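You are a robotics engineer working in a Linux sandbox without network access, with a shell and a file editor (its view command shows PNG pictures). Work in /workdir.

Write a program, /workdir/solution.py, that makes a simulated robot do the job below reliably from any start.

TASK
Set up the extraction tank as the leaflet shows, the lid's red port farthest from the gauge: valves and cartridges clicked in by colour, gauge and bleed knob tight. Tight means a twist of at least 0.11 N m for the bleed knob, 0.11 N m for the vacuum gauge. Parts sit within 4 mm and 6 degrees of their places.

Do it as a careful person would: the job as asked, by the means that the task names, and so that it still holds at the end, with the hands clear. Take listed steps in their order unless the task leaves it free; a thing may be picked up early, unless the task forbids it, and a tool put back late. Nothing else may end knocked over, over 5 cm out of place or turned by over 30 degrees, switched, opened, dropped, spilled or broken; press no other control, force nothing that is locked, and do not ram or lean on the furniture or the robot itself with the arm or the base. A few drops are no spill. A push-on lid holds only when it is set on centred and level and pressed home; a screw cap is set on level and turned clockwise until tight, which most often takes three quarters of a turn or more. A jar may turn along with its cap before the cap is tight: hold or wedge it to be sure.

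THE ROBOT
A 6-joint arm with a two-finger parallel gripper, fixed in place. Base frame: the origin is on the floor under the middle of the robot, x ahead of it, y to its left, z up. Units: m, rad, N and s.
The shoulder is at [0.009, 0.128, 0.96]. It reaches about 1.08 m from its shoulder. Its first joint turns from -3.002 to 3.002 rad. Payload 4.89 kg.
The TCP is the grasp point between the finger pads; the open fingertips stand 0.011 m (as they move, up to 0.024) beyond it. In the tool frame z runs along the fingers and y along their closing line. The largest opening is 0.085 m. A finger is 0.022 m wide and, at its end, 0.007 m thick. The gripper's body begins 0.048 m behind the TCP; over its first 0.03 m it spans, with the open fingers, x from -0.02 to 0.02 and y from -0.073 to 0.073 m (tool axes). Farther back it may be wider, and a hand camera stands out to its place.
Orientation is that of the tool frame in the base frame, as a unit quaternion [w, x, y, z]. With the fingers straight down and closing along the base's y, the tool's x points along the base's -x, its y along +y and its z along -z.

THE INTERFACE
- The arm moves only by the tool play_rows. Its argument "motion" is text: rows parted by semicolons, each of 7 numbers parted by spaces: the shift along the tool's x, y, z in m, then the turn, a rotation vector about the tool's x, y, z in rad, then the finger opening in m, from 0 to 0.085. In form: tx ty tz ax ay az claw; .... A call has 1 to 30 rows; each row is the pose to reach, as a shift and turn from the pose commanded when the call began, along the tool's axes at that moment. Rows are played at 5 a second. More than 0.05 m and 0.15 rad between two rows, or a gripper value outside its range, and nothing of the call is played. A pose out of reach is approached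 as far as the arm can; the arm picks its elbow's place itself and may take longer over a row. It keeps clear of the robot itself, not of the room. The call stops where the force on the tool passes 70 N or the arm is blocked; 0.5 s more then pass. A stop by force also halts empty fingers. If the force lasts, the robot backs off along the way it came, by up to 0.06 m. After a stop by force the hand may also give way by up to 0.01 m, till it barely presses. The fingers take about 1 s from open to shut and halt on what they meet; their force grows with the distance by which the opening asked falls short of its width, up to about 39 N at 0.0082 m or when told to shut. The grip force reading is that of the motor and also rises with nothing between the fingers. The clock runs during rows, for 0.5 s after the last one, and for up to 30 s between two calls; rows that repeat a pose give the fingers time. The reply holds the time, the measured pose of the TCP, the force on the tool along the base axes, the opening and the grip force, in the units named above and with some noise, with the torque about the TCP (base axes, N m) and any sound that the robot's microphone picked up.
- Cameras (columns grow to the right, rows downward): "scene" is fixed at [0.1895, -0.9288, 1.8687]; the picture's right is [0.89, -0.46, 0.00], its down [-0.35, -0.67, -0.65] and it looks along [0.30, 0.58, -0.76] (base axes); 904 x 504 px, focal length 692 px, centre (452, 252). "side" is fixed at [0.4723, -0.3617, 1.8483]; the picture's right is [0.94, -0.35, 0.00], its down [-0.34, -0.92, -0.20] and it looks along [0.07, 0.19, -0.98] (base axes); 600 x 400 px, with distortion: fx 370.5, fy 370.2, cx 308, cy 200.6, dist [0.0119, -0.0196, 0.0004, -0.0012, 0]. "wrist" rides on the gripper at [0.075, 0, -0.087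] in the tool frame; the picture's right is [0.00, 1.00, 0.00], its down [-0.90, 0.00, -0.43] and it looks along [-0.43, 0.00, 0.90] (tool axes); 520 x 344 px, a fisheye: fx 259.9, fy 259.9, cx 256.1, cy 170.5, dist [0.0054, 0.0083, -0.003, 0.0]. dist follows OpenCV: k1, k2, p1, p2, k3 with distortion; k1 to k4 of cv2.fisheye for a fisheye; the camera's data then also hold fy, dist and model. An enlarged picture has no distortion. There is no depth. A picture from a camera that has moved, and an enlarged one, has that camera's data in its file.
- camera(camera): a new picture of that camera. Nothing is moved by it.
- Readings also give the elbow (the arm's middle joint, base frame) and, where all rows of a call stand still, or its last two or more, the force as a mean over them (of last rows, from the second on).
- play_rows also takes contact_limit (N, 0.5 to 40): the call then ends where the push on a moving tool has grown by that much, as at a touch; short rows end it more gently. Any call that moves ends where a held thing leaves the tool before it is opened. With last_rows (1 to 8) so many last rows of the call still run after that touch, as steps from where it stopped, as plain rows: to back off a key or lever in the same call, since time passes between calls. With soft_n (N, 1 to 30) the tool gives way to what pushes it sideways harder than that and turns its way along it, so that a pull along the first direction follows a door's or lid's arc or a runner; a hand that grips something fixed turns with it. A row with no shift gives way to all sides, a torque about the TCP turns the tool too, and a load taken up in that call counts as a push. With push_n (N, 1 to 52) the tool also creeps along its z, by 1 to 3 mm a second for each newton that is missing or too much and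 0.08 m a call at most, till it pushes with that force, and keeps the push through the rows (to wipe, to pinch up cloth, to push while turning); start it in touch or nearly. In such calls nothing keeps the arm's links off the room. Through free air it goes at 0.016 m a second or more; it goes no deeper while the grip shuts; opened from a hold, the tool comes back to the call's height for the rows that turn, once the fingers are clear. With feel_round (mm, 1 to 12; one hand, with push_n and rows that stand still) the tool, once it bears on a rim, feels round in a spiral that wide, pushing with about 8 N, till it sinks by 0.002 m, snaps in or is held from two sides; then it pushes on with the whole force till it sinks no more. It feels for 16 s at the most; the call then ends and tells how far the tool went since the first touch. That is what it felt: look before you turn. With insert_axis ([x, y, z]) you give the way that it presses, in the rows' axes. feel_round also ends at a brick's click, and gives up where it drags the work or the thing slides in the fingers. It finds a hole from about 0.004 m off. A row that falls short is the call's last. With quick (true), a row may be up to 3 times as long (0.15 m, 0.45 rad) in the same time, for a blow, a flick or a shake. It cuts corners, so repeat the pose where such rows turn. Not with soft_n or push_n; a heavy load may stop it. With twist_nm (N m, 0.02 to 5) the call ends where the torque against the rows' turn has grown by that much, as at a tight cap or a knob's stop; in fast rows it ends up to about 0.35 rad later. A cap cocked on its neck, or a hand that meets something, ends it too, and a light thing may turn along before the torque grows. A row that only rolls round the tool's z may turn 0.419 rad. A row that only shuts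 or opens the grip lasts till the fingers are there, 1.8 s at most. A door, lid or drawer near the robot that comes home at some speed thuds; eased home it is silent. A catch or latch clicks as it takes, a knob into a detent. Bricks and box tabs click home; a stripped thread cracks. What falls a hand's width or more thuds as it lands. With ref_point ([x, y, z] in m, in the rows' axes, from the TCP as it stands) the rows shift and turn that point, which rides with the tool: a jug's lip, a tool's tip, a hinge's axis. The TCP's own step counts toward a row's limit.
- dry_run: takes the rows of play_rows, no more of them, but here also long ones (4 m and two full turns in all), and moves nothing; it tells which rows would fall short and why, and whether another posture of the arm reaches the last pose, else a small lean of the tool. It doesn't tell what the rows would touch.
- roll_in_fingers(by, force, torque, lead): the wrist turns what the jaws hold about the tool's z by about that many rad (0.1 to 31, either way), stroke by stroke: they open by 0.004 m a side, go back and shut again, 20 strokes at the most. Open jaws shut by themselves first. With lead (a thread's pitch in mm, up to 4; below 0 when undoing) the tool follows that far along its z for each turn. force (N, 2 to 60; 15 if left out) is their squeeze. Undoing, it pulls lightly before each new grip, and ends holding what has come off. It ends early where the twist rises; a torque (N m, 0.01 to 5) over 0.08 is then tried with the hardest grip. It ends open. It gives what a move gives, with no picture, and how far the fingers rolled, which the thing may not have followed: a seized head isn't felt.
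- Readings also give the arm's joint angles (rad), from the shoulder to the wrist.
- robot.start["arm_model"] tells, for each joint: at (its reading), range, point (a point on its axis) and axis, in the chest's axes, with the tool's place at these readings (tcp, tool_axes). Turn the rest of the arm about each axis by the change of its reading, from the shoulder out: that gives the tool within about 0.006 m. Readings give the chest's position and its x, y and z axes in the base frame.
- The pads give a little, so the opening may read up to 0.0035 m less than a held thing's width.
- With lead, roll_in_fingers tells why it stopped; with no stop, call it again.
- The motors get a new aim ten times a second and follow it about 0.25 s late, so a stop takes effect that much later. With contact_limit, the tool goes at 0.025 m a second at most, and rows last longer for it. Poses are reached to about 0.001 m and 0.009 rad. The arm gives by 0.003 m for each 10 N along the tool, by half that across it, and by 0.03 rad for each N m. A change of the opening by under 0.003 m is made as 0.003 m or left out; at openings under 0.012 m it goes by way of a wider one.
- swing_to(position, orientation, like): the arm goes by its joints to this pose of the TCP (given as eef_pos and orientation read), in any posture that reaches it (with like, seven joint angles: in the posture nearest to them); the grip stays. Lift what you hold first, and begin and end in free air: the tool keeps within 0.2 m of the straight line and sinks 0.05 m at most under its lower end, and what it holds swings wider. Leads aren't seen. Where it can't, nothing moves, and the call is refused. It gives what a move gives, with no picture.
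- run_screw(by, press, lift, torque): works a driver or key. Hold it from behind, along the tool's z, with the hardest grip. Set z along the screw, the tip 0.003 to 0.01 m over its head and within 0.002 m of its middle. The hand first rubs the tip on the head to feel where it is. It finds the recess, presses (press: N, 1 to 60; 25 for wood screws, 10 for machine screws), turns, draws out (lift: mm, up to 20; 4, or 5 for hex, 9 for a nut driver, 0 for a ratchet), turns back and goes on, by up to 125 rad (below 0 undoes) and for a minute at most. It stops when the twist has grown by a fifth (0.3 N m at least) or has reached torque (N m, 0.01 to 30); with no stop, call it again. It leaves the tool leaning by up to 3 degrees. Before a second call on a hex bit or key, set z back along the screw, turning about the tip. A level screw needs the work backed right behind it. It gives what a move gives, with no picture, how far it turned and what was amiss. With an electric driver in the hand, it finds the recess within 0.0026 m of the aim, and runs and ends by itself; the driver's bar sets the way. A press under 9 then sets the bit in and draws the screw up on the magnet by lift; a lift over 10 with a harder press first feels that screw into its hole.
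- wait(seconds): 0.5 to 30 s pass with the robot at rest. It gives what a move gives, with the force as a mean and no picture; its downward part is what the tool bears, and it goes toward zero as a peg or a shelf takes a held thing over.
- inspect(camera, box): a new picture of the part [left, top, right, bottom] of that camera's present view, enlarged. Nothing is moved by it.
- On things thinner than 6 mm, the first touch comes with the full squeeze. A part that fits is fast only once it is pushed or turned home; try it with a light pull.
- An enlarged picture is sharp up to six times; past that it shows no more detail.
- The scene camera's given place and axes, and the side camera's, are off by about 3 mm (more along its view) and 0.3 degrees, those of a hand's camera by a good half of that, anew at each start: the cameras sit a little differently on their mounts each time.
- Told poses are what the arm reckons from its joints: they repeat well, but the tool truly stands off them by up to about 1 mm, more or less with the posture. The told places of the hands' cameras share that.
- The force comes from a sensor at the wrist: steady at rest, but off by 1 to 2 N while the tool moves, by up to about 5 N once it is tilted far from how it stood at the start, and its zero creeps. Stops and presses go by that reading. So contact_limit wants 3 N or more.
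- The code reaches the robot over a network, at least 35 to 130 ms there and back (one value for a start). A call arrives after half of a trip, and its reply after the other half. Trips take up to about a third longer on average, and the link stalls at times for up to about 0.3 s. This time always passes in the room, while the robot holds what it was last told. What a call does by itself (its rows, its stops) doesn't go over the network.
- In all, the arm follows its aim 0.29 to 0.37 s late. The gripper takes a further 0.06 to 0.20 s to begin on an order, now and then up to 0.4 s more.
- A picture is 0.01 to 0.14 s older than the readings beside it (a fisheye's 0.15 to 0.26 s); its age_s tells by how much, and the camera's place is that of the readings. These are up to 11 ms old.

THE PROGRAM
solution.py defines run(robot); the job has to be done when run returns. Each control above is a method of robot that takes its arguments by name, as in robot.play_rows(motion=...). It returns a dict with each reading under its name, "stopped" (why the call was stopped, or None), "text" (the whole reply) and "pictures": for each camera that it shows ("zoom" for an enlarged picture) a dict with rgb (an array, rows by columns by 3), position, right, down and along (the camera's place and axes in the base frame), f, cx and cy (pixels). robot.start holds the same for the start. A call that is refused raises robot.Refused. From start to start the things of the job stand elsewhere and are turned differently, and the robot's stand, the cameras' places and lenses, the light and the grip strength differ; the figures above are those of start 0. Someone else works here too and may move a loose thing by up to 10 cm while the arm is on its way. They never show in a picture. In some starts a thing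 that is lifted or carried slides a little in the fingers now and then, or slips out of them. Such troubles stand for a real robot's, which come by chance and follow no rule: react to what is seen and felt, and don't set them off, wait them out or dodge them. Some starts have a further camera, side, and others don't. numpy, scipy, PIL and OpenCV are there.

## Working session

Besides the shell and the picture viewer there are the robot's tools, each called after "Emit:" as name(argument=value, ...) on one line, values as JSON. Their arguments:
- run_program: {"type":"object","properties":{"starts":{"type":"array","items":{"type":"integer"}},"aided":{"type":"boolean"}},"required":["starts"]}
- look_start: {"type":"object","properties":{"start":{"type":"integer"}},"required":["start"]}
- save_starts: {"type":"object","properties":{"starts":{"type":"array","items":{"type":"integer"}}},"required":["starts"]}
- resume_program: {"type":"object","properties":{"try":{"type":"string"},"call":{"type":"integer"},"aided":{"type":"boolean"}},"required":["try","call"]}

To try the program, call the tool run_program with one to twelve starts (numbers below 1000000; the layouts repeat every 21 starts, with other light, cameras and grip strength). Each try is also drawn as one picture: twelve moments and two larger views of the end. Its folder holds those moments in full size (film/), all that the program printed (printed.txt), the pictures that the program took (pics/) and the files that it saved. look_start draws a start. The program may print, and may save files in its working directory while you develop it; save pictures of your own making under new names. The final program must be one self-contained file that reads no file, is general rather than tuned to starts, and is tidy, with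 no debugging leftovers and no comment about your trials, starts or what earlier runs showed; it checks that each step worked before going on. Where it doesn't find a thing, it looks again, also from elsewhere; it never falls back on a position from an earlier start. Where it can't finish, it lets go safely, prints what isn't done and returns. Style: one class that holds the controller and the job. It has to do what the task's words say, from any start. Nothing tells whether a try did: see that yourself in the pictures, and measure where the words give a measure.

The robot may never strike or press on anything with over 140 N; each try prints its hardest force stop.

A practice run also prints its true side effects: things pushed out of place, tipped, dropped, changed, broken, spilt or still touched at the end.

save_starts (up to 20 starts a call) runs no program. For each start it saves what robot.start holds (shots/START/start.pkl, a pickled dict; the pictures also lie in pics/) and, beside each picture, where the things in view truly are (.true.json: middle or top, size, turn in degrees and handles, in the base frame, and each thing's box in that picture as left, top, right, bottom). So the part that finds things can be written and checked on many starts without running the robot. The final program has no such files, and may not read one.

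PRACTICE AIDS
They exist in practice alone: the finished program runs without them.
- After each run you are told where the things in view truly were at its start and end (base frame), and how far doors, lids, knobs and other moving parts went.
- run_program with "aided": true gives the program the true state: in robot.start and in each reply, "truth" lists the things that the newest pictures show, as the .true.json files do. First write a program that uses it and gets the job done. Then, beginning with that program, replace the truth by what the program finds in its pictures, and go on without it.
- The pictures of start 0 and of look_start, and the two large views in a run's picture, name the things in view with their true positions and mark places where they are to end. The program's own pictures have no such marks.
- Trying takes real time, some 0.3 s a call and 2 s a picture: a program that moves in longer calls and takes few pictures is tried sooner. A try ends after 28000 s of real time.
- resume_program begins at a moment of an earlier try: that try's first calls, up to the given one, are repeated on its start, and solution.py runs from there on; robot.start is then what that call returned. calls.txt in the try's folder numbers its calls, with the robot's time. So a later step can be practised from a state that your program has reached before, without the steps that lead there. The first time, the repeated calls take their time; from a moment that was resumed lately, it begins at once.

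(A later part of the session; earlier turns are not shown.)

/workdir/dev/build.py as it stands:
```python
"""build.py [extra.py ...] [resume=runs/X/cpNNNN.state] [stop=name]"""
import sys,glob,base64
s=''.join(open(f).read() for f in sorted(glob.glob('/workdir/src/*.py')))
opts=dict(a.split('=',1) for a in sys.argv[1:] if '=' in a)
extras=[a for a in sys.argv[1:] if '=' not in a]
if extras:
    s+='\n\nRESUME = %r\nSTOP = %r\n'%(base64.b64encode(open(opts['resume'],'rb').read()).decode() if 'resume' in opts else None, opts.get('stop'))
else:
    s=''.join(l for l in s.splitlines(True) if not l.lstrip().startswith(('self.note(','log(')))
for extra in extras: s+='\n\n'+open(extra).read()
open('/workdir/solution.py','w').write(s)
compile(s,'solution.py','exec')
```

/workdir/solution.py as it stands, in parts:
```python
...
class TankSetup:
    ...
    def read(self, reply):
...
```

```bash
cd /workdir; grep -n "guess" src/b_vision.py; sed -n 110,235p src/b_vision.py
```

```text
310:def guesses_at(model, place):
406:    guesses = []
411:                         for pose in guesses_at(model, place)), key=lambda pair: -pair[0])
412:        guesses += scored[:1] + [pair for pair in scored if pair[1][2, 2] > 0.99 and pair is not scored[0]][:1]
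422:    guesses = sorted(guesses, key=lambda pair: -pair[0])[:24 if model.kind == 'gauge' else 7]
423:    results = [judged(pose) for _, pose in guesses]
431:        rivals += [rival for rival in guesses_at(model, place)[:26] if abs(rival[2, 2]) > 0.99]
432:        rivals += guesses_at(model, place)[:16:2]
        for colour in {part.colour for part in model.prisms} & set(SURFACES):
            index = SURFACES.index(colour)
            values = view.maps[index][window][labels == index + 1]
            if colour == 'brown' and abs(eye - model.middle[2]) > 0.9 * distance:
                values = np.maximum(values, -5)
            weight = area * (1.0 if colour != 'white' else 0.7 if model.kind == 'gauge' else 0.25)
            agreed += weight * values.sum(dtype=int) / 100
            seen += weight * len(values)
    return agreed, agreed / (seen + 1e-9) * (1 if model.flat else ramp(anchor_seen / (anchor_whole + 1), 0.1, 0.35))


def climb(score, pose, pivot, steps, rounds=3):
    """Moves a pose to where a score is highest, by ever smaller steps along and about its own axes."""
    best = score(pose)
    moves = [move for move in np.diag(steps) if move.any()]
    for scale in 0.5 ** np.arange(rounds):
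        for _ in range(12):
            before = best
            for move in moves:
                for sign in (scale, -scale):
                    trial = nudged(pose, sign * move, pivot)
                    if (value := score(trial)) > best:
                        best, pose = value, trial
                        break
            if best == before:
                break
    return pose


def fit_colours(model, pose, views, steps, rounds=3):
    """Moves a pose to where the shape's colours match best."""
    pivot = model.middle if model.flat else anchor_point(model)
    return climb(lambda trial: colour_match(model, trial, views)[0], pose, pivot, steps, rounds)


def fit_rim(pose, views, reach):
    """Fits the tank's pose to the outline of its glass rim and block, which are paler than the mat.

    Gives the pose and the share of the outline in view that shows so.
    """
    edges = visible_edges(RIM, Z, 3 * MM)
    edges = edges[np.abs(edges[:, 1] + RIM.anchor.half[1]) > MM]
    points, outward = edges[:, :3], np.cross(Z, edges[:, 3:])
    chromas = [np.linalg.norm(view.lab[..., 1:], axis=2) + 3 for view in views]

    def contrasts(trial, gaps, shifts=np.zeros(1)):
        """How much paler it is inside than outside each point, shifted across its edge, and how often it is seen."""
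        total = count = 0
        middles = points + shifts[:, None, None] * np.abs(outward)
        for (view, chroma), gap in itertools.product(zip(views, chromas), gaps):
            outside, inside = (project(view, apply(trial, middles + side * MM * outward)) for side in (gap, -gap))
            seen = np.sum((apply(inverse(trial), view.camera[:3, 3]) - points) * outward, 1) < 0.004
            seen = seen * sample(view.inner, outside) * sample(view.inner, inside)
            total += seen * np.clip(1 - sample(chroma, inside) / (sample(chroma, outside) + 1e-6), -0.3, 0.3)
            count += seen
        return total, count

    shifts = np.arange(-reach, reach, MM)
    trials = []
    for angle in np.arange(-6 * reach, 6 * reach, 0.008):
        turned = pose @ frame(turn=angle * Z)
        sums = contrasts(turned, (1, 2.5, 4.5), shifts)[0] @ np.abs(outward[:, :2])
        trials.append((sums.max(0).sum(), turned @ frame(np.r_[shifts[sums.argmax(0)], 0])))
    pose = climb(lambda trial: contrasts(trial, (0.3, 0.6))[0].sum(), max(trials, key=lambda pair: pair[0])[1],
                 RIM.middle, [0.5 * MM, 0.5 * MM, 0, 0, 0, 0.004], 4)
    total, count = contrasts(pose, (1,))
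    return pose, total.sum() / (0.3 * count.sum() + 1)


def anchor_point(model):
    return np.r_[model.anchor.at, (model.anchor.low + model.anchor.high) / 2]


def measure_edges(model, pose, view, reach):
    """Looks for the shape's edges within reach of where the pose puts them.

    Gives the edge points, the edges' normals in the picture, how far along these the edges
    were found in pixels, and how distinct they were.
    """
    eye = apply(inverse(pose), view.camera[:3, 3])
    pixel = np.linalg.norm(eye - model.middle) / view.f
    edges = visible_edges(model, eye, max(0.8 * MM, 4 * pixel))
    points = apply(pose, edges[:, :3])
    pixels = project(view, points)
    usable = sample(view.inner, pixels[None])[0] > 0
    points, pixels, edges = points[usable], pixels[usable], edges[usable]
    if not len(points):
        return points, pixels, np.zeros(0), np.zeros(0)
    along = unit(project(view, points + 1e-4 * edges[:, 3:] @ pose[:3, :3].T) - pixels)
    normals = np.c_[-along[:, 1], along[:, 0]]
    span = max(2.0, reach / pixel)
    offsets = np.arange(-np.ceil(span) - 1, np.ceil(span) + 1.1, 0.5)
    lines = pixels[:, None] + normals[:, None] * offsets[:, None]
    profile = sum(sample(view.lab, lines + shift * along[:, None]) for shift in (-1.5, 0, 1.5)) / 3
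    slope = np.linalg.norm((profile[:, 2:] - profile[:, :-2]) * (0.7, 1, 1), axis=2)
    left, middle, right = slope[:, :-2], slope[:, 1:-1], slope[:, 2:]
    peaks = np.sqrt(middle) * (middle >= left) * (middle >= right) * np.exp(-(offsets[2:-2] / span) ** 2)
    best = np.arange(len(points)), peaks.argmax(1)
    fine = (right - left)[best] / (4 * np.maximum((2 * middle - left - right)[best], 1e-6))
    strength = ramp(middle[best], 0.6, 3.0) * (peaks[best] > 0)
    return points, normals, offsets[2:-2][best[1]] + np.clip(fine, -0.5, 0.5), strength


def edge_equations(model, pose, view, reach):
    """Weighted linear equations for a nudge of the pose (6 columns) and of the camera (6 more),
    scaled to the error that an edge may well have."""
    points, normals, offsets, strength = measure_edges(model, pose, view, reach)
    local = apply(inverse(view.camera), points)
    gradient = view.f / local[:, 2:] * np.c_[normals, -np.sum(normals * local[:, :2], 1) / local[:, 2]]
    own = gradient @ view.camera[:3, :3].T @ pose[:3, :3]
    arm = apply(inverse(pose), points) - model.middle
    matrix = np.hstack([own, np.cross(arm, own), -gradient, -np.cross(local, gradient)])
    error = np.maximum(0.7, 0.4 * reach * view.f / local[:, 2])
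    return matrix / error[:, None], offsets / error, strength * min(0.5, 100 / (len(points) + 1))


def robust_step(matrix, offsets, strength, drift, spread):
    """Solves edge equations, distrusting large offsets, with the total drift kept within spread."""
    step = np.zeros(len(spread))
    for width in (3, 2, 1, 1):
        weights = strength / (1 + ((offsets - matrix @ step) / width) ** 2) ** 2
        step = np.linalg.solve(matrix.T @ (matrix * weights[:, None]) + np.diag(spread ** -2.0),
                               matrix.T @ (weights * offsets) - drift / spread ** 2)
    return step
```

```bash
cd /workdir; sed -i 's/\btrials\b/guesses/g; s/\btrial\b/guess/g' src/b_vision.py; python3 dev/build.py; grep -c trial solution.py; awk 'length>120' solution.py | wc -l; cp solution.py dev/final_v1.py; python3 - <<'EOF'
import ast,sys
src=open('/workdir/solution.py').read(); t=ast.parse(src)
names={n.id for n in ast.walk(t) if isinstance(n,ast.Name) and isinstance(n.ctx,ast.Load)}|{n.attr for n in ast.walk(t) if isinstance(n,ast.Attribute)}
print([n.name for n in ast.walk(t) if isinstance(n,ast.FunctionDef) and n.name not in names])
EOF
```

```text
0
0
['__init__']
```

Emit:
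run_program(starts=[20,85,86,87,88,89,90,91,92,93])

```text
start 20: the program ran to its end; ended at 2299 s after 1282 calls; force stops 0; side effects: none; picture: runs/033_start20/film.png
truly, at the start (base frame, m): vial holder middle [0.581, 0.553, 0.781], turned 99.0 degrees; collecting vial middle [0.781, -0.116, 0.776], turned 113.0 degrees; collecting vial middle [0.624, 0.089, 0.776], turned -137.0 degrees; collecting vial middle [0.579, 0.124, 0.776], turned -129.0 degrees; collecting vial middle [0.629, -0.238, 0.75], turned -179.0 degrees; tank lid middle [0.767, 0.45, 0.776], turned -90.0 degrees; red flow valve middle [0.588, 0.419, 0.756], turned 52.0 degrees; red cartridge middle [0.641, -0.02, 0.757], turned -2.0 degrees; yellow flow valve middle [0.677, 0.528, 0.768], turned -90.0 degrees; yellow cartridge middle [0.689, -0.215, 0.754], turned -26.0 degrees; green flow valve middle [0.643, 0.326, 0.756], turned 116.0 degrees; green cartridge middle [0.702, 0.011, 0.757], turned -125.0 degrees; blue flow valve middle [0.677, 0.476, 0.768], turned -90.0 degrees; blue cartridge middle [0.667, -0.114, 0.788], turned -90.0 degrees; bleed knob middle [0.773, -0.197, 0.761], turned 24.0 degrees; vacuum gauge middle [0.725, -0.08, 0.769], turned 69.0 degrees
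truly, at the end (base frame, m): vial holder middle [0.794, 0.201, 0.789], turned 90.0 degrees; collecting vial middle [0.794, 0.169, 0.787], turned -176.0 degrees; collecting vial middle [0.794, 0.13, 0.787], turned 163.0 degrees; collecting vial middle [0.794, 0.234, 0.787], turned -84.0 degrees; collecting vial middle [0.793, 0.273, 0.787], turned 122.0 degrees; tank lid middle [0.794, 0.201, 0.842], turned -90.0 degrees; red flow valve middle [0.794, 0.273, 0.836], turned -171.0 degrees; red cartridge middle [0.794, 0.273, 0.882], turned 169.0 degrees; yellow flow valve middle [0.794, 0.233, 0.836], turned -75.0 degrees; yellow cartridge middle [0.794, 0.233, 0.882], turned 126.0 degrees; green flow valve middle [0.794, 0.169, 0.836], turned -94.0 degrees; green cartridge middle [0.794, 0.169, 0.882], turned -170.0 degrees; blue flow valve middle [0.793, 0.129, 0.836], turned -119.0 degrees; blue cartridge middle [0.793, 0.129, 0.882], turned -61.0 degrees; bleed knob middle [0.768, 0.07, 0.801], turned 3.0 degrees; vacuum gauge middle [0.812, 0.07, 0.809], turned 33.0 degrees
The tank is set up.

start 85: the program ran to its end; ended at 2515 s after 1376 calls; force stops 0; side effects: none; picture: runs/033_start85/film.png
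truly, at the start (base frame, m): vial holder middle [0.652, 0.395, 0.781], turned -90.0 degrees; collecting vial middle [0.65, 0.201, 0.776], turned -94.0 degrees; collecting vial middle [0.649, 0.035, 0.776], turned 98.0 degrees; collecting vial middle [0.615, 0.145, 0.776], turned 172.0 degrees; collecting vial middle [0.728, -0.001, 0.776], turned -78.0 degrees; tank lid middle [0.9, 0.438, 0.768], turned 90.0 degrees; red flow valve middle [0.727, 0.374, 0.768], turned -90.0 degrees; red cartridge middle [0.617, -0.128, 0.757], turned -89.0 degrees; yellow flow valve middle [0.746, 0.493, 0.756], turned 113.0 degrees; yellow cartridge middle [0.748, -0.295, 0.749], turned -90.0 degrees; green flow valve middle [0.76, 0.264, 0.756], turned 78.0 degrees; green cartridge middle [0.67, -0.035, 0.757], turned -44.0 degrees; blue flow valve middle [0.78, 0.442, 0.756], turned 93.0 degrees; blue cartridge middle [0.74, -0.142, 0.757], turned 99.0 degrees; bleed knob middle [0.822, -0.19, 0.761], turned -21.0 degrees; vacuum gauge middle [0.822, -0.103, 0.769], turned -176.0 degrees
truly, at the end (base frame, m): vial holder middle [0.844, 0.149, 0.789], turned -90.0 degrees; collecting vial middle [0.843, 0.22, 0.787], turned -19.0 degrees; collecting vial middle [0.844, 0.116, 0.787], turned 68.0 degrees; collecting vial middle [0.844, 0.18, 0.787], turned -143.0 degrees; collecting vial middle [0.844, 0.077, 0.787], turned -139.0 degrees; tank lid middle [0.844, 0.149, 0.842], turned -90.0 degrees; red flow valve middle [0.844, 0.221, 0.836], turned -105.0 degrees; red cartridge middle [0.844, 0.221, 0.882], turned -170.0 degrees; yellow flow valve middle [0.844, 0.181, 0.836], turned 132.0 degrees; yellow cartridge middle [0.844, 0.181, 0.882], turned 169.0 degrees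; green flow valve middle [0.844, 0.117, 0.836], turned -132.0 degrees; green cartridge middle [0.844, 0.117, 0.882], turned -113.0 degrees; blue flow valve middle [0.844, 0.077, 0.836], turned -127.0 degrees; blue cartridge middle [0.844, 0.077, 0.882], turned 114.0 degrees; bleed knob middle [0.817, 0.019, 0.801], turned 162.0 degrees; vacuum gauge middle [0.861, 0.019, 0.809], turned 138.0 degrees
The tank is set up.

start 86: the program ran to its end; ended at 1960 s after 1104 calls; force stops 0; side effects: none; picture: runs/033_start86/film.png
truly, at the start (base frame, m): vial holder middle [0.602, 0.195, 0.781], turned -90.0 degrees; collecting vial middle [0.646, -0.232, 0.776], turned 125.0 degrees; collecting vial middle [0.799, -0.352, 0.776], turned -108.0 degrees; collecting vial middle [0.71, -0.226, 0.776], turned -146.0 degrees; collecting vial middle [0.847, -0.324, 0.776], turned 126.0 degrees; tank lid middle [0.767, 0.2, 0.776], turned -90.0 degrees; red flow valve middle [0.677, 0.174, 0.768], turned -90.0 degrees; red cartridge middle [0.667, -0.312, 0.788], turned -90.0 degrees; yellow flow valve middle [0.677, 0.278, 0.768], turned -90.0 degrees; yellow cartridge middle [0.695, -0.4, 0.757], turned -109.0 degrees; green flow valve middle [0.675, 0.089, 0.756], turned 158.0 degrees; green cartridge middle [0.624, -0.165, 0.757], turned -109.0 degrees; blue flow valve middle [0.677, 0.226, 0.768], turned -90.0 degrees; blue cartridge middle [0.632, -0.375, 0.757], turned 90.0 degrees; bleed knob middle [0.747, -0.39, 0.764], turned -90.0 degrees; vacuum gauge middle [0.747, -0.31, 0.772], turned -90.0 degrees
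truly, at the end (base frame, m): vial holder middle [0.792, -0.048, 0.789], turned -90.0 degrees; collecting vial middle [0.791, 0.024, 0.787], turned 80.0 degrees; collecting vial middle [0.792, -0.08, 0.787], turned -123.0 degrees; collecting vial middle [0.792, -0.015, 0.787], turned -160.0 degrees; collecting vial middle [0.792, -0.12, 0.787], turned 97.0 degrees; tank lid middle [0.792, -0.05, 0.842], turned -90.0 degrees; red flow valve middle [0.791, 0.022, 0.836], turned -105.0 degrees; red cartridge middle [0.791, 0.022, 0.882], turned -45.0 degrees; yellow flow valve middle [0.792, -0.018, 0.836], turned -154.0 degrees; yellow cartridge middle [0.792, -0.018, 0.882], turned -168.0 degrees; green flow valve middle [0.792, -0.082, 0.836], turned -128.0 degrees; green cartridge middle [0.792, -0.082, 0.882], turned -168.0 degrees; blue flow valve middle [0.792, -0.122, 0.836], turned -122.0 degrees; blue cartridge middle [0.793, -0.121, 0.882], turned 169.0 degrees; bleed knob middle [0.766, -0.18, 0.801], turned -117.0 degrees; vacuum gauge middle [0.81, -0.18, 0.809], turned -115.0 degrees
The tank is set up.

start 87: the program ran to its end; ended at 1736 s after 1031 calls; force stops 0; side effects: none; picture: runs/033_start87/film.png
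truly, at the start (base frame, m): vial holder middle [0.552, 0.295, 0.781], turned -90.0 degrees; collecting vial middle [0.529, 0.063, 0.776], turned 176.0 degrees; collecting vial middle [0.654, -0.147, 0.776], turned 101.0 degrees; collecting vial middle [0.577, -0.328, 0.776], turned -132.0 degrees; collecting vial middle [0.651, -0.235, 0.776], turned 2.0 degrees; tank lid middle [0.717, 0.3, 0.776], turned -90.0 degrees; red flow valve middle [0.627, 0.274, 0.768], turned -90.0 degrees; red cartridge middle [0.517, -0.151, 0.756], turned -19.0 degrees; yellow flow valve middle [0.627, 0.378, 0.768], turned -90.0 degrees; yellow cartridge middle [0.617, -0.316, 0.788], turned -90.0 degrees; green flow valve middle [0.546, 0.155, 0.756], turned 77.0 degrees; green cartridge middle [0.536, -0.097, 0.757], turned 59.0 degrees; blue flow valve middle [0.627, 0.326, 0.768], turned -90.0 degrees; blue cartridge middle [0.636, -0.245, 0.764], turned -168.0 degrees; bleed knob middle [0.697, -0.29, 0.764], turned -90.0 degrees; vacuum gauge middle [0.713, -0.183, 0.769], turned 176.0 degrees
truly, at the end (base frame, m): vial holder middle [0.744, 0.049, 0.789], turned -90.0 degrees; collecting vial middle [0.744, 0.018, 0.787], turned 131.0 degrees; collecting vial middle [0.744, -0.023, 0.787], turned 56.0 degrees; collecting vial middle [0.744, 0.121, 0.787], turned -56.0 degrees; collecting vial middle [0.744, 0.081, 0.787], turned -13.0 degrees; tank lid middle [0.743, 0.051, 0.842], turned -90.0 degrees; red flow valve middle [0.743, 0.123, 0.836], turned -107.0 degrees; red cartridge middle [0.743, 0.124, 0.882], turned 140.0 degrees; yellow flow valve middle [0.743, 0.083, 0.836], turned -149.0 degrees; yellow cartridge middle [0.743, 0.083, 0.882], turned -30.0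 degrees; green flow valve middle [0.743, 0.019, 0.836], turned -27.0 degrees; green cartridge middle [0.743, 0.019, 0.882], turned 169.0 degrees; blue flow valve middle [0.743, -0.021, 0.836], turned -122.0 degrees; blue cartridge middle [0.743, -0.021, 0.882], turned 9.0 degrees; bleed knob middle [0.716, -0.08, 0.801], turned -102.0 degrees; vacuum gauge middle [0.76, -0.08, 0.809], turned 149.0 degrees
The tank is set up.

start 88: the program ran to its end; ended at 1972 s after 1090 calls; force stops 0; side effects: none; picture: runs/033_start88/film.png
truly, at the start (base frame, m): vial holder middle [0.602, 0.295, 0.781], turned -90.0 degrees; collecting vial middle [0.573, -0.071, 0.776], turned -176.0 degrees; collecting vial middle [0.628, -0.073, 0.776], turned -47.0 degrees; collecting vial middle [0.708, -0.074, 0.776], turned -31.0 degrees; collecting vial middle [0.748, -0.151, 0.776], turned -66.0 degrees; tank lid middle [0.767, 0.3, 0.776], turned -90.0 degrees; red flow valve middle [0.677, 0.274, 0.768], turned -90.0 degrees; red cartridge middle [0.634, -0.243, 0.757], turned 86.0 degrees; yellow flow valve middle [0.677, 0.378, 0.768], turned -90.0 degrees; yellow cartridge middle [0.667, -0.316, 0.788], turned -90.0 degrees; green flow valve middle [0.682, 0.143, 0.756], turned -56.0 degrees; green cartridge middle [0.644, -0.136, 0.757], turned -8.0 degrees; blue flow valve middle [0.704, 0.34, 0.756], turned 46.0 degrees; blue cartridge middle [0.549, -0.272, 0.752], turned -126.0 degrees; bleed knob middle [0.698, -0.392, 0.753], turned 143.0 degrees; vacuum gauge middle [0.747, -0.21, 0.772], turned -90.0 degrees
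truly, at the end (base frame, m): vial holder middle [0.793, 0.052, 0.789], turned -91.0 degrees; collecting vial middle [0.793, 0.084, 0.787], turned 168.0 degrees; collecting vial middle [0.793, -0.02, 0.787], turned -93.0 degrees; collecting vial middle [0.793, 0.02, 0.787], turned -61.0 degrees; collecting vial middle [0.794, 0.123, 0.787], turned -113.0 degrees; tank lid middle [0.794, 0.052, 0.842], turned -90.0 degrees; red flow valve middle [0.794, 0.124, 0.836], turned -107.0 degrees; red cartridge middle [0.795, 0.125, 0.882], turned 168.0 degrees; yellow flow valve middle [0.794, 0.084, 0.836], turned -152.0 degrees; yellow cartridge middle [0.794, 0.084, 0.882], turned -45.0 degrees; green flow valve middle [0.794, 0.02, 0.836], turned -52.0 degrees; green cartridge middle [0.794, 0.02, 0.882], turned -169.0 degrees; blue flow valve middle [0.793, -0.02, 0.836], turned -143.0 degrees; blue cartridge middle [0.793, -0.02, 0.882], turned 172.0 degrees; bleed knob middle [0.767, -0.079, 0.801], turned 137.0 degrees; vacuum gauge middle [0.811, -0.079, 0.809], turned -116.0 degrees
The tank is set up.

start 89: the program ran to its end; ended at 2101 s after 1155 calls; force stops 1, the hardest at 70 N; side effects: none; picture: runs/033_start89/film.png
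truly, at the start (base frame, m): vial holder middle [0.652, 0.295, 0.781], turned -90.0 degrees; collecting vial middle [0.647, 0.038, 0.776], turned 30.0 degrees; collecting vial middle [0.644, -0.099, 0.776], turned 166.0 degrees; collecting vial middle [0.633, -0.008, 0.776], turned -25.0 degrees; collecting vial middle [0.86, -0.251, 0.776], turned 152.0 degrees; tank lid middle [0.817, 0.3, 0.776], turned -90.0 degrees; red flow valve middle [0.717, 0.191, 0.756], turned -21.0 degrees; red cartridge middle [0.615, -0.22, 0.757], turned -91.0 degrees; yellow flow valve middle [0.703, 0.375, 0.756], turned 93.0 degrees; yellow cartridge middle [0.744, -0.383, 0.749], turned -72.0 degrees; green flow valve middle [0.666, 0.168, 0.756], turned -11.0 degrees; green cartridge middle [0.777, -0.144, 0.757], turned 92.0 degrees; blue flow valve middle [0.727, 0.326, 0.768], turned -90.0 degrees; blue cartridge middle [0.686, -0.28, 0.757], turned 86.0 degrees; bleed knob middle [0.823, -0.326, 0.761], turned 43.0 degrees; vacuum gauge middle [0.797, -0.21, 0.772], turned -90.0 degrees
truly, at the end (base frame, m): vial holder middle [0.843, 0.048, 0.789], turned -90.0 degrees; collecting vial middle [0.843, 0.016, 0.787], turned 0.0 degrees; collecting vial middle [0.843, -0.024, 0.787], turned 120.0 degrees; collecting vial middle [0.843, 0.08, 0.787], turned -56.0 degrees; collecting vial middle [0.843, 0.12, 0.787], turned 122.0 degrees; tank lid middle [0.842, 0.048, 0.842], turned -90.0 degrees; red flow valve middle [0.843, 0.12, 0.836], turned -122.0 degrees; red cartridge middle [0.843, 0.12, 0.882], turned -169.0 degrees; yellow flow valve middle [0.843, 0.08, 0.836], turned 53.0 degrees; yellow cartridge middle [0.843, 0.08, 0.882], turned -169.0 degrees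; green flow valve middle [0.842, 0.016, 0.836], turned -54.0 degrees; green cartridge middle [0.842, 0.016, 0.882], turned 155.0 degrees; blue flow valve middle [0.842, -0.024, 0.836], turned -120.0 degrees; blue cartridge middle [0.842, -0.024, 0.882], turned 154.0 degrees; bleed knob middle [0.816, -0.081, 0.801], turned 29.0 degrees; vacuum gauge middle [0.86, -0.081, 0.809], turned -134.0 degrees
The tank is set up.

start 90: the program ran to its end; ended at 2157 s after 1264 calls; force stops 0; side effects: none; picture: runs/033_start90/film.png
truly, at the start (base frame, m): vial holder middle [0.589, 0.571, 0.78], turned -111.0 degrees; collecting vial middle [0.563, 0.028, 0.776], turned -15.0 degrees; collecting vial middle [0.629, 0.255, 0.776], turned 6.0 degrees; collecting vial middle [0.711, -0.005, 0.776], turned 99.0 degrees; collecting vial middle [0.596, 0.087, 0.776], turned 2.0 degrees; tank lid middle [0.767, 0.45, 0.776], turned -90.0 degrees; red flow valve middle [0.712, 0.396, 0.756], turned 31.0 degrees; red cartridge middle [0.633, -0.046, 0.757], turned 171.0 degrees; yellow flow valve middle [0.699, 0.564, 0.757], turned 8.0 degrees; yellow cartridge middle [0.682, -0.189, 0.757], turned 110.0 degrees; green flow valve middle [0.684, 0.338, 0.756], turned 0.0 degrees; green cartridge middle [0.667, 0.072, 0.757], turned 82.0 degrees; blue flow valve middle [0.677, 0.476, 0.768], turned -90.0 degrees; blue cartridge middle [0.702, -0.113, 0.757], turned -50.0 degrees; bleed knob middle [0.747, -0.14, 0.764], turned -90.0 degrees; vacuum gauge middle [0.747, -0.06, 0.772], turned -90.0 degrees
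truly, at the end (base frame, m): vial holder middle [0.793, 0.198, 0.789], turned -90.0 degrees; collecting vial middle [0.793, 0.125, 0.787], turned -77.0 degrees; collecting vial middle [0.793, 0.23, 0.787], turned 35.0 degrees; collecting vial middle [0.793, 0.271, 0.787], turned -175.0 degrees; collecting vial middle [0.793, 0.165, 0.787], turned 47.0 degrees; tank lid middle [0.791, 0.2, 0.842], turned -91.0 degrees; red flow valve middle [0.791, 0.272, 0.836], turned -163.0 degrees; red cartridge middle [0.791, 0.272, 0.882], turned 170.0 degrees; yellow flow valve middle [0.791, 0.232, 0.836], turned 36.0 degrees; yellow cartridge middle [0.791, 0.232, 0.882], turned -176.0 degrees; green flow valve middle [0.79, 0.168, 0.836], turned -55.0 degrees; green cartridge middle [0.79, 0.168, 0.882], turned -34.0 degrees; blue flow valve middle [0.79, 0.128, 0.836], turned -119.0 degrees; blue cartridge middle [0.79, 0.128, 0.882], turned -170.0 degrees; bleed knob middle [0.764, 0.07, 0.801], turned -108.0 degrees; vacuum gauge middle [0.808, 0.069, 0.809], turned -133.0 degrees
The tank is set up.

start 91: the program ran to its end; ended at 2019 s after 1178 calls; force stops 1, the hardest at 70 N; side effects: none; picture: runs/033_start91/film.png
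truly, at the start (base frame, m): vial holder middle [0.652, 0.395, 0.781], turned -90.0 degrees; collecting vial middle [0.621, -0.027, 0.776], turned 10.0 degrees; collecting vial middle [0.751, -0.09, 0.776], turned -94.0 degrees; collecting vial middle [0.728, -0.022, 0.776], turned 56.0 degrees; collecting vial middle [0.697, 0.035, 0.776], turned 145.0 degrees; tank lid middle [0.817, 0.4, 0.776], turned -90.0 degrees; red flow valve middle [0.727, 0.374, 0.768], turned -90.0 degrees; red cartridge middle [0.604, -0.113, 0.758], turned -121.0 degrees; yellow flow valve middle [0.727, 0.478, 0.768], turned -90.0 degrees; yellow cartridge middle [0.75, -0.231, 0.757], turned -86.0 degrees; green flow valve middle [0.703, 0.275, 0.756], turned -116.0 degrees; green cartridge middle [0.688, -0.036, 0.757], turned -149.0 degrees; blue flow valve middle [0.695, 0.422, 0.756], turned 169.0 degrees; blue cartridge middle [0.746, -0.142, 0.757], turned -137.0 degrees; bleed knob middle [0.791, -0.303, 0.753], turned -67.0 degrees; vacuum gauge middle [0.797, -0.11, 0.772], turned -90.0 degrees
truly, at the end (base frame, m): vial holder middle [0.839, 0.15, 0.789], turned -88.0 degrees; collecting vial middle [0.837, 0.182, 0.787], turned 72.0 degrees; collecting vial middle [0.836, 0.222, 0.787], turned -15.0 degrees; collecting vial middle [0.84, 0.118, 0.787], turned 30.0 degrees; collecting vial middle [0.841, 0.077, 0.787], turned 88.0 degrees; tank lid middle [0.839, 0.151, 0.842], turned -88.0 degrees; red flow valve middle [0.837, 0.223, 0.836], turned -105.0 degrees; red cartridge middle [0.837, 0.223, 0.882], turned -90.0 degrees; yellow flow valve middle [0.838, 0.183, 0.836], turned -73.0 degrees; yellow cartridge middle [0.839, 0.183, 0.882], turned -151.0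 degrees; green flow valve middle [0.84, 0.119, 0.836], turned -121.0 degrees; green cartridge middle [0.841, 0.119, 0.882], turned 170.0 degrees; blue flow valve middle [0.842, 0.079, 0.836], turned 176.0 degrees; blue cartridge middle [0.842, 0.079, 0.882], turned 125.0 degrees; bleed knob middle [0.817, 0.02, 0.801], turned -66.0 degrees; vacuum gauge middle [0.861, 0.021, 0.809], turned -135.0 degrees
The tank is set up.

start 92: the program ran to its end; ended at 1863 s after 1090 calls; force stops 0; side effects: none; picture: runs/033_start92/film.png
truly, at the start (base frame, m): vial holder middle [0.651, 0.249, 0.781], turned 83.0 degrees; collecting vial middle [0.891, -0.174, 0.776], turned 24.0 degrees; collecting vial middle [0.77, -0.02, 0.776], turned 91.0 degrees; collecting vial middle [0.6, -0.003, 0.768], turned 163.0 degrees; collecting vial middle [0.613, -0.293, 0.776], turned 27.0 degrees; tank lid middle [0.817, 0.35, 0.776], turned -90.0 degrees; red flow valve middle [0.727, 0.324, 0.768], turned -90.0 degrees; red cartridge middle [0.717, -0.162, 0.788], turned -90.0 degrees; yellow flow valve middle [0.727, 0.428, 0.768], turned -90.0 degrees; yellow cartridge middle [0.746, -0.256, 0.757], turned -91.0 degrees; green flow valve middle [0.738, 0.253, 0.756], turned 152.0 degrees; green cartridge middle [0.714, -0.01, 0.757], turned 42.0 degrees; blue flow valve middle [0.727, 0.376, 0.768], turned -90.0 degrees; blue cartridge middle [0.717, -0.214, 0.788], turned -90.0 degrees; bleed knob middle [0.797, -0.24, 0.764], turned -90.0 degrees; vacuum gauge middle [0.823, -0.181, 0.769], turned -29.0 degrees
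truly, at the end (base frame, m): vial holder middle [0.843, 0.102, 0.789], turned 89.0 degrees; collecting vial middle [0.843, 0.029, 0.787], turned -20.0 degrees; collecting vial middle [0.844, 0.174, 0.787], turned 167.0 degrees; collecting vial middle [0.843, 0.134, 0.787], turned 118.0 degrees; tank lid middle [0.844, 0.103, 0.842], turned -90.0 degrees; red flow valve middle [0.844, 0.175, 0.836], turned -109.0 degrees; red cartridge middle [0.844, 0.175, 0.882], turned -60.0 degrees; yellow flow valve middle [0.844, 0.135, 0.836], turned -165.0 degrees; yellow cartridge middle [0.844, 0.135, 0.882], turned -100.0 degrees; green flow valve middle [0.843, 0.071, 0.836], turned -143.0 degrees; green cartridge middle [0.843, 0.071, 0.882], turned 169.0 degrees; blue flow valve middle [0.843, 0.031, 0.836], turned -120.0 degrees; blue cartridge middle [0.843, 0.031, 0.882], turned -63.0 degrees; bleed knob middle [0.816, -0.029, 0.801], turned -100.0 degrees; vacuum gauge middle [0.86, -0.029, 0.809], turned -63.0 degrees; glass tank middle [0.843, 0.067, 0.788], turned -90.0 degrees
The tank is set up.

start 93: the program ran to its end; ended at 1944 s after 1135 calls; force stops 0; side effects: none; picture: runs/033_start93/film.png
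truly, at the start (base frame, m): vial holder middle [0.577, 0.418, 0.781], turned 90.0 degrees; collecting vial middle [0.687, -0.001, 0.776], turned -131.0 degrees; collecting vial middle [0.62, 0.01, 0.776], turned -30.0 degrees; collecting vial middle [0.564, -0.246, 0.776], turned -89.0 degrees; collecting vial middle [0.601, -0.062, 0.776], turned 34.0 degrees; tank lid middle [0.767, 0.35, 0.776], turned -90.0 degrees; red flow valve middle [0.647, 0.302, 0.756], turned -134.0 degrees; red cartridge middle [0.667, -0.162, 0.788], turned -90.0 degrees; yellow flow valve middle [0.677, 0.428, 0.768], turned -90.0 degrees; yellow cartridge middle [0.667, -0.266, 0.788], turned -90.0 degrees; green flow valve middle [0.711, 0.195, 0.756], turned -58.0 degrees; green cartridge middle [0.712, -0.097, 0.757], turned -147.0 degrees; blue flow valve middle [0.698, 0.359, 0.756], turned -93.0 degrees; blue cartridge middle [0.634, -0.228, 0.757], turned -81.0 degrees; bleed knob middle [0.732, -0.296, 0.761], turned 33.0 degrees; vacuum gauge middle [0.747, -0.16, 0.772], turned -90.0 degrees
truly, at the end (base frame, m): vial holder middle [0.792, 0.101, 0.789], turned 90.0 degrees; collecting vial middle [0.792, 0.133, 0.787], turned -73.0 degrees; collecting vial middle [0.792, 0.069, 0.787], turned -60.0 degrees; collecting vial middle [0.792, 0.173, 0.787], turned 30.0 degrees; collecting vial middle [0.792, 0.029, 0.787], turned -30.0 degrees; tank lid middle [0.793, 0.102, 0.842], turned -90.0 degrees; red flow valve middle [0.792, 0.174, 0.836], turned 150.0 degrees; red cartridge middle [0.792, 0.174, 0.882], turned -59.0 degrees; yellow flow valve middle [0.793, 0.134, 0.836], turned -178.0 degrees; yellow cartridge middle [0.793, 0.134, 0.882], turned -59.0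 degrees; green flow valve middle [0.793, 0.07, 0.836], turned -36.0 degrees; green cartridge middle [0.793, 0.07, 0.882], turned -168.0 degrees; blue flow valve middle [0.793, 0.03, 0.836], turned -21.0 degrees; blue cartridge middle [0.793, 0.03, 0.882], turned -180.0 degrees; bleed knob middle [0.766, -0.029, 0.801], turned 16.0 degrees; vacuum gauge middle [0.81, -0.029, 0.809], turned -126.0 degrees
The tank is set up.
```

```bash
cd /workdir; cmp solution.py dev/final_v1.py && echo same; ls runs/033_start92 runs/033_start92/film; ls runs/033_start92/pics | tail -12; cat runs/033_start92/printed.txt; tail -5 runs/033_start92/calls.txt | cut -c1-200
```

```text
same
runs/033_start92:
calls.txt
film
film.png
pics
printed.txt
solution.py

runs/033_start92/film:
00_0s.png
01_52s.png
02_126s.png
03_204s.png
04_295s.png
05_463s.png
06_640s.png
07_935s.png
08_1094s.png
09_1346s.png
10_1586s.png
11_1863s.png
961_zoom.json
961_zoom.png
965_zoom.json
965_zoom.png
968_zoom.json
968_zoom.png
971_zoom.json
971_zoom.png
975_zoom.json
975_zoom.png
986_zoom.json
986_zoom.png
The tank is set up.
1086 1859.1 s play_rows
1087 1860.2 s wait
1088 1860.3 s inspect
1089 1861.6 s play_rows
1090 1862.7 s play_rows
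```

View /workdir/runs/033_start92/film.png

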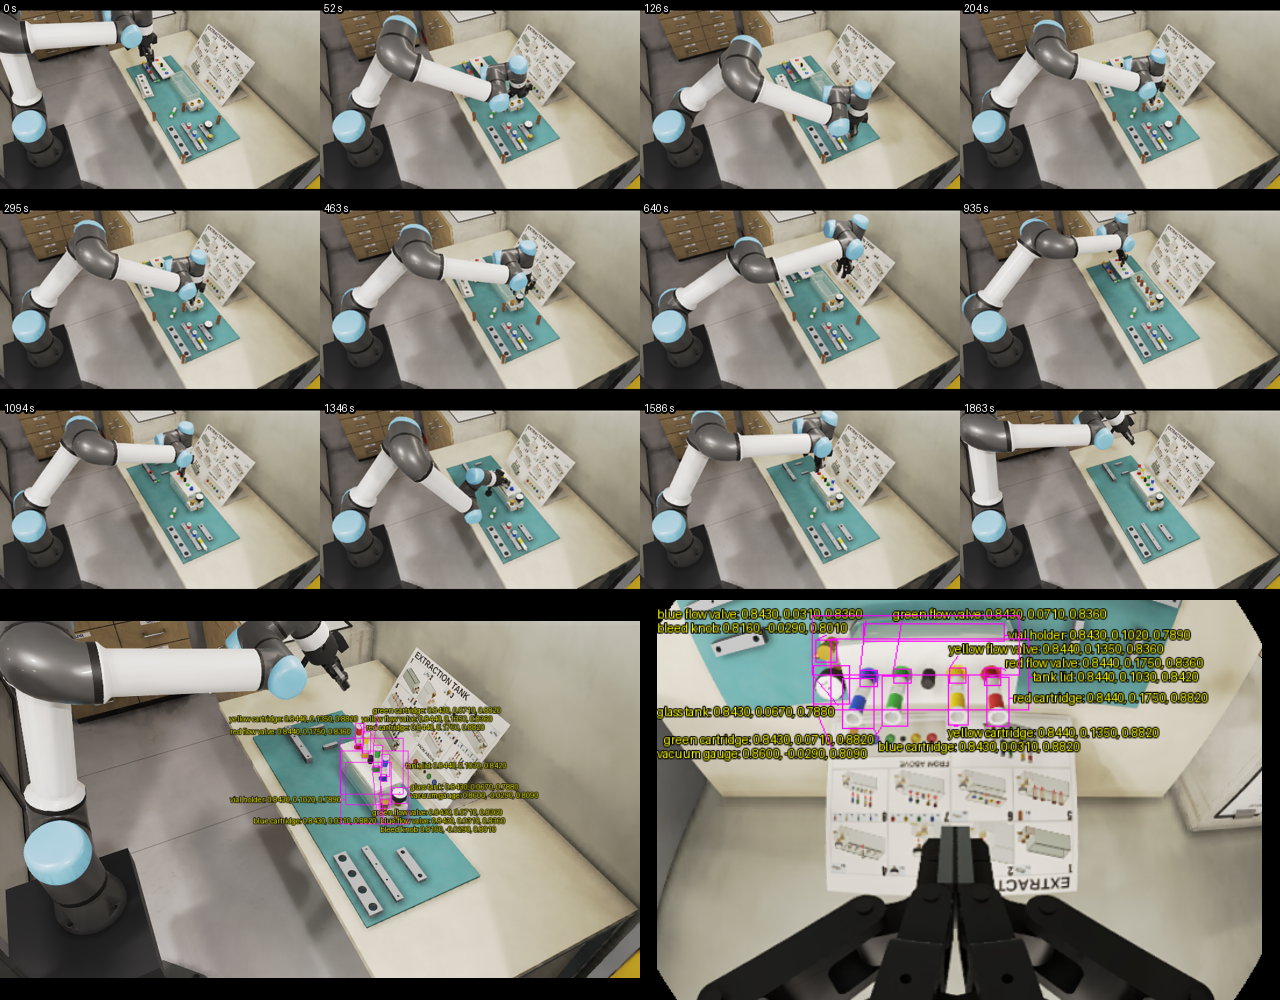

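```bash
cd /workdir; awk '$2>860 && $2<1010 && $4=="inspect"' runs/033_start92/calls.txt | tr '\n' ';'; python3 - <<'EOF'
import cv2,glob,os,numpy as np
calls=[l.split() for l in open('/workdir/runs/033_start92/calls.txt') if l[0].isdigit()]
ins=[c for c in calls if c[3]=='inspect']
files=sorted(glob.glob('/workdir/runs/033_start92/pics/*_zoom.png'),key=lambda f:int(os.path.basename(f).split('_')[0]))
print(len(ins),len(files))
sel=[(c,f) for c,f in zip(ins,files) if 860<float(c[1])<1010]
tiles=[]
for c,f in sel[:18]:
    im=cv2.resize(cv2.imread(f),(260,260)); cv2.putText(im,c[1]+' '+os.path.basename(f)[:4],(4,16),0,0.5,(0,0,255),1); tiles.append(im)
while len(tiles)%6: tiles.append(tiles[0]*0)
cv2.imwrite('/workdir/dev/v92.png',np.vstack([np.hstack(tiles[i:i+6]) for i in range(0,len(tiles),6)]))
EOF
```

```text
410 861.2 s inspect;413 865.5 s inspect;416 869.0 s inspect;419 872.4 s inspect;422 879.6 s inspect;432 895.8 s inspect;443 910.6 s inspect;446 914.0 s inspect;449 918.9 s inspect;452 922.4 s inspect;455 926.0 s inspect;458 932.4 s inspect;468 947.8 s inspect;480 962.0 s inspect;483 965.6 s inspect;486 970.5 s inspect;489 973.9 s inspect;492 977.4 s inspect;495 984.6 s inspect;505 1000.6 s inspect;142 142
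```

View /workdir/dev/v92.png

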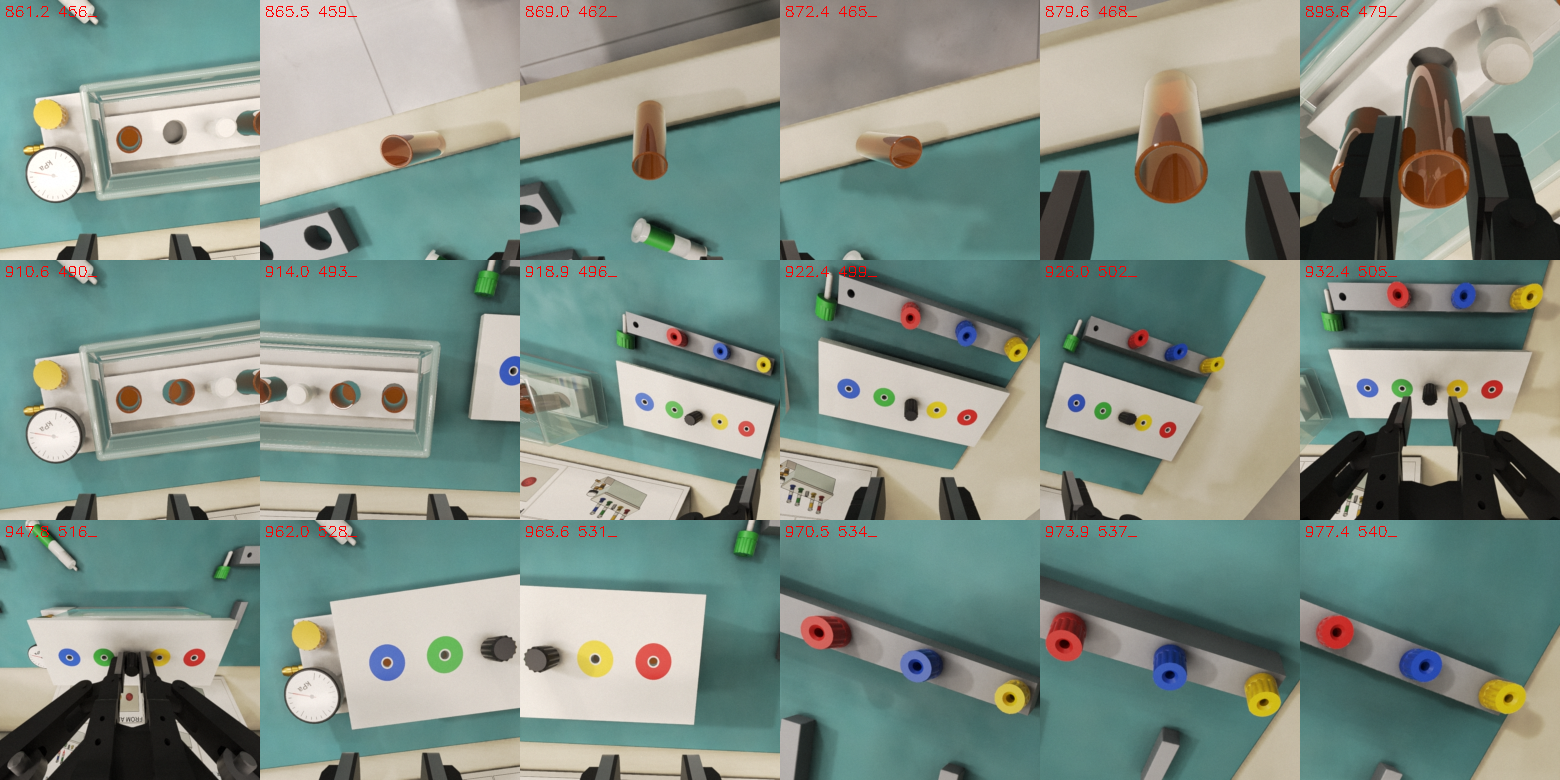

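```bash
cd /workdir; for s in 89 91; do echo == $s; head -3 runs/033_start$s/calls.txt; awk 'NF>4' runs/033_start$s/calls.txt | cut -c1-170 | grep -v "changed by as much" | grep -v "torque" | tail -12; done; python3 - <<'EOF'
import cv2,numpy as np
tiles=[]
for s in (20,85,86,87,88,89,90,91,93):
    im=cv2.imread(f'/workdir/runs/033_start{s}/film.png')[600:1000]
    im=cv2.resize(im,(800,250),interpolation=cv2.INTER_AREA); cv2.putText(im,str(s),(4,30),0,0.8,(0,0,255),2); tiles.append(im)
tiles.append(tiles[0]*0)
cv2.imwrite('/workdir/dev/vend.png',np.vstack([np.hstack(tiles[i:i+2]) for i in range(0,10,2)]))
EOF
```

```text
== 89
1 0.1 s camera
2 3.2 s play_rows
3 4.3 s wait
== 91
1 0.1 s camera
2 3.3 s play_rows
3 4.4 s wait
```

View /workdir/dev/vend.png

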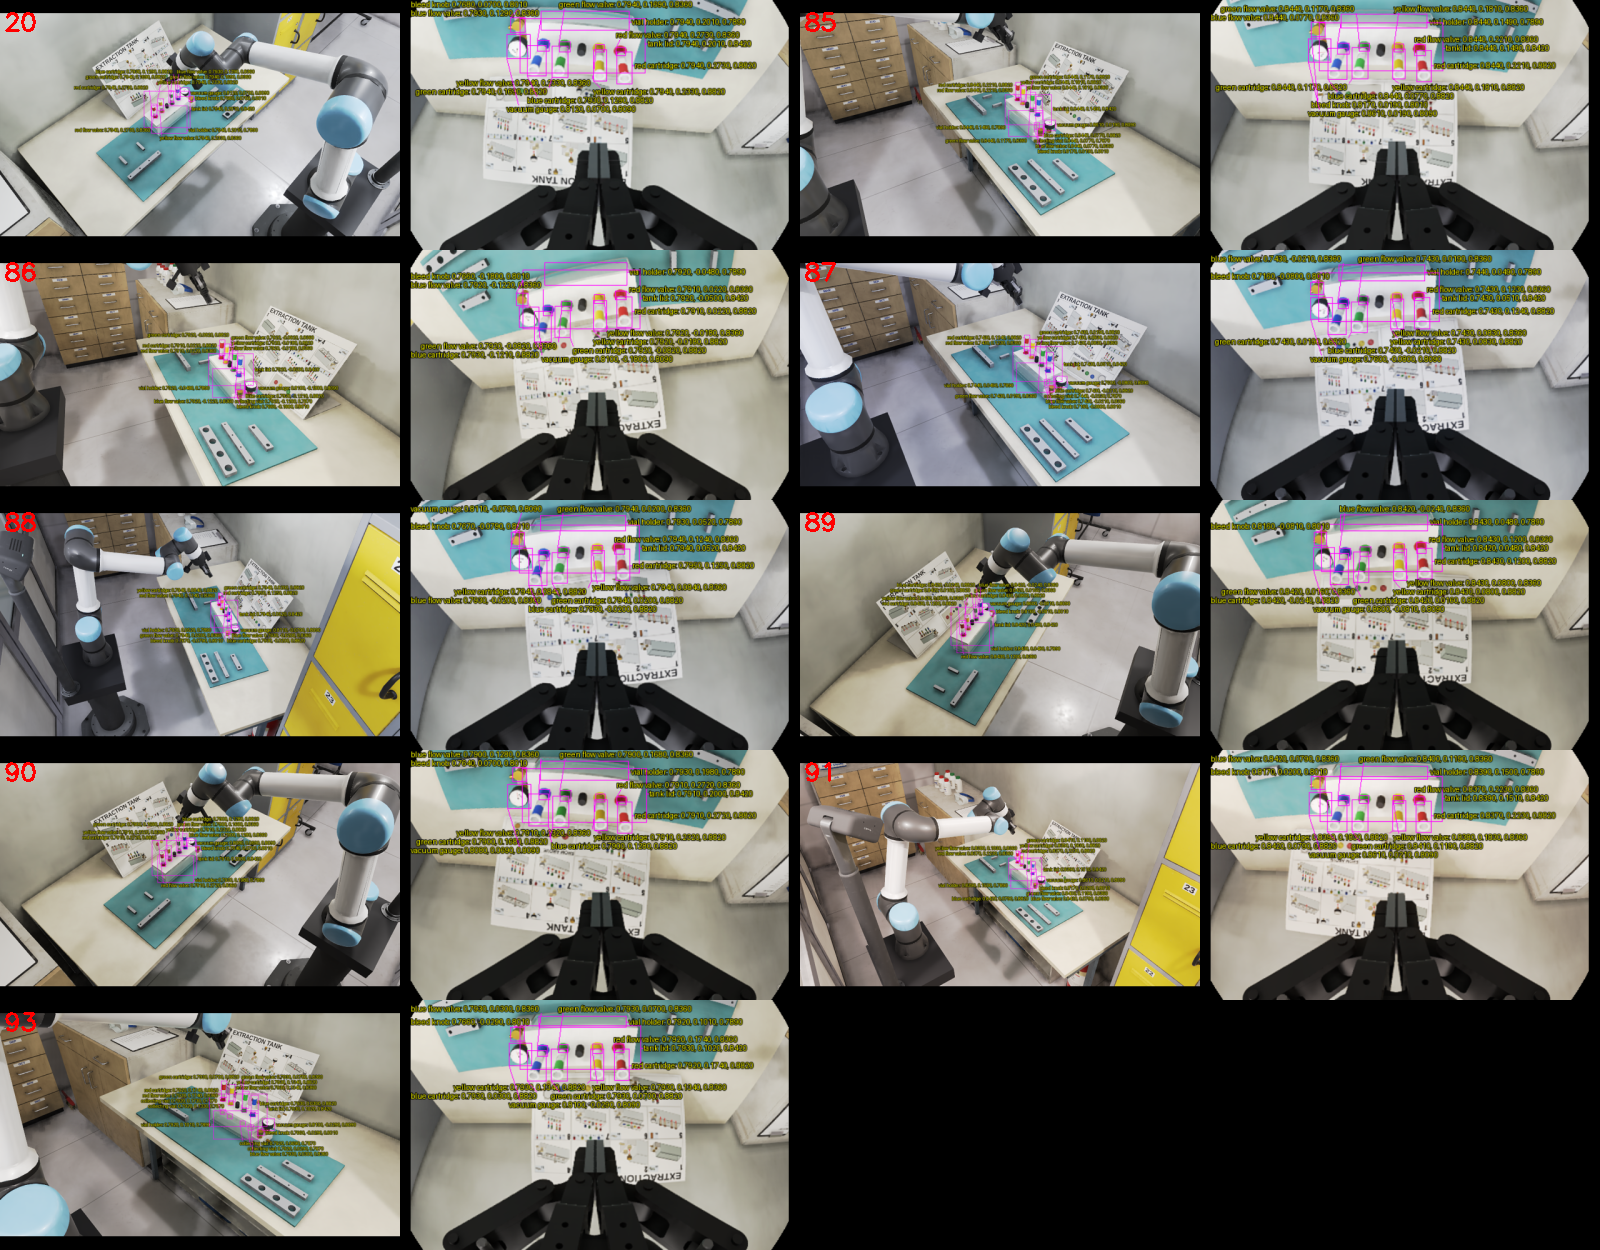

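```bash
cd /workdir; cat > dev/t_resurvey.py <<'EOF'
"""lists repeated overviews (>=10 pictures in a row) in tidy runs: t_resurvey.py RUN..."""
import sys,glob,os
for run in sys.argv[1:]:
    calls=[l.split() for l in open(f'{run}/calls.txt') if l[0].isdigit()]
    ins=[(int(c[0]),float(c[1])) for c in calls if c[3]=='inspect']
    groups=[]
    for k,(n,t) in enumerate(ins):
        if groups and n-groups[-1][-1][0]<=4: groups[-1].append((n,t,k))
        else: groups.append([(n,t,k)])
    print(os.path.basename(run),len(ins),'pictures; long series:',[(g[0][1],g[0][2],len(g)) for g in groups if len(g)>=11])
EOF
python3 dev/t_resurvey.py runs/033_start*
```

```text
033_start20 179 pictures; long series: [(4.2, 0, 22), (938.6, 58, 26)]
033_start85 211 pictures; long series: [(4.9, 0, 22), (148.8, 22, 18), (276.8, 40, 18), (2292.0, 183, 18)]
033_start86 142 pictures; long series: [(5.3, 0, 22)]
033_start87 132 pictures; long series: [(4.3, 0, 22)]
033_start88 142 pictures; long series: [(4.7, 0, 22)]
033_start89 152 pictures; long series: [(4.5, 0, 22)]
033_start90 169 pictures; long series: [(3.8, 0, 22)]
033_start91 157 pictures; long series: [(4.5, 0, 22)]
033_start92 142 pictures; long series: [(5.0, 0, 22)]
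033_start93 152 pictures; long series: [(4.2, 0, 22)]
```

```bash
cd /workdir; cat > dev/sheet.py <<'EOF'
"""sheet.py RUN out i j k ... : tiles of the run's zoom pictures by index (a-b for ranges)"""
import cv2,glob,os,sys,numpy as np
run,out=sys.argv[1:3]
calls=[l.split() for l in open(f'{run}/calls.txt') if l[0].isdigit()]
ins=[c for c in calls if c[3]=='inspect']
files=sorted(glob.glob(f'{run}/pics/*_zoom.png'),key=lambda f:int(os.path.basename(f).split('_')[0]))
idx=[]
for a in sys.argv[3:]:
    p=[int(v) for v in a.split('-')]; idx+=list(range(p[0],p[-1]+1))
tiles=[]
for k in idx:
    im=cv2.resize(cv2.imread(files[k]),(220,220),interpolation=cv2.INTER_AREA); cv2.putText(im,f'{k} c{ins[k][0]} {ins[k][1]}s',(4,16),0,0.5,(0,0,255),1); tiles.append(im)
while len(tiles)%7: tiles.append(tiles[0]*0)
cv2.imwrite(out,np.vstack([np.hstack(tiles[i:i+7]) for i in range(0,len(tiles),7)]))
EOF
python3 dev/sheet.py runs/033_start20 dev/va.png 54-66 78-85; python3 dev/sheet.py runs/033_start85 dev/vb.png 18-24 36-42 54-60 176-185 197-203
```

```text
(no output)
```

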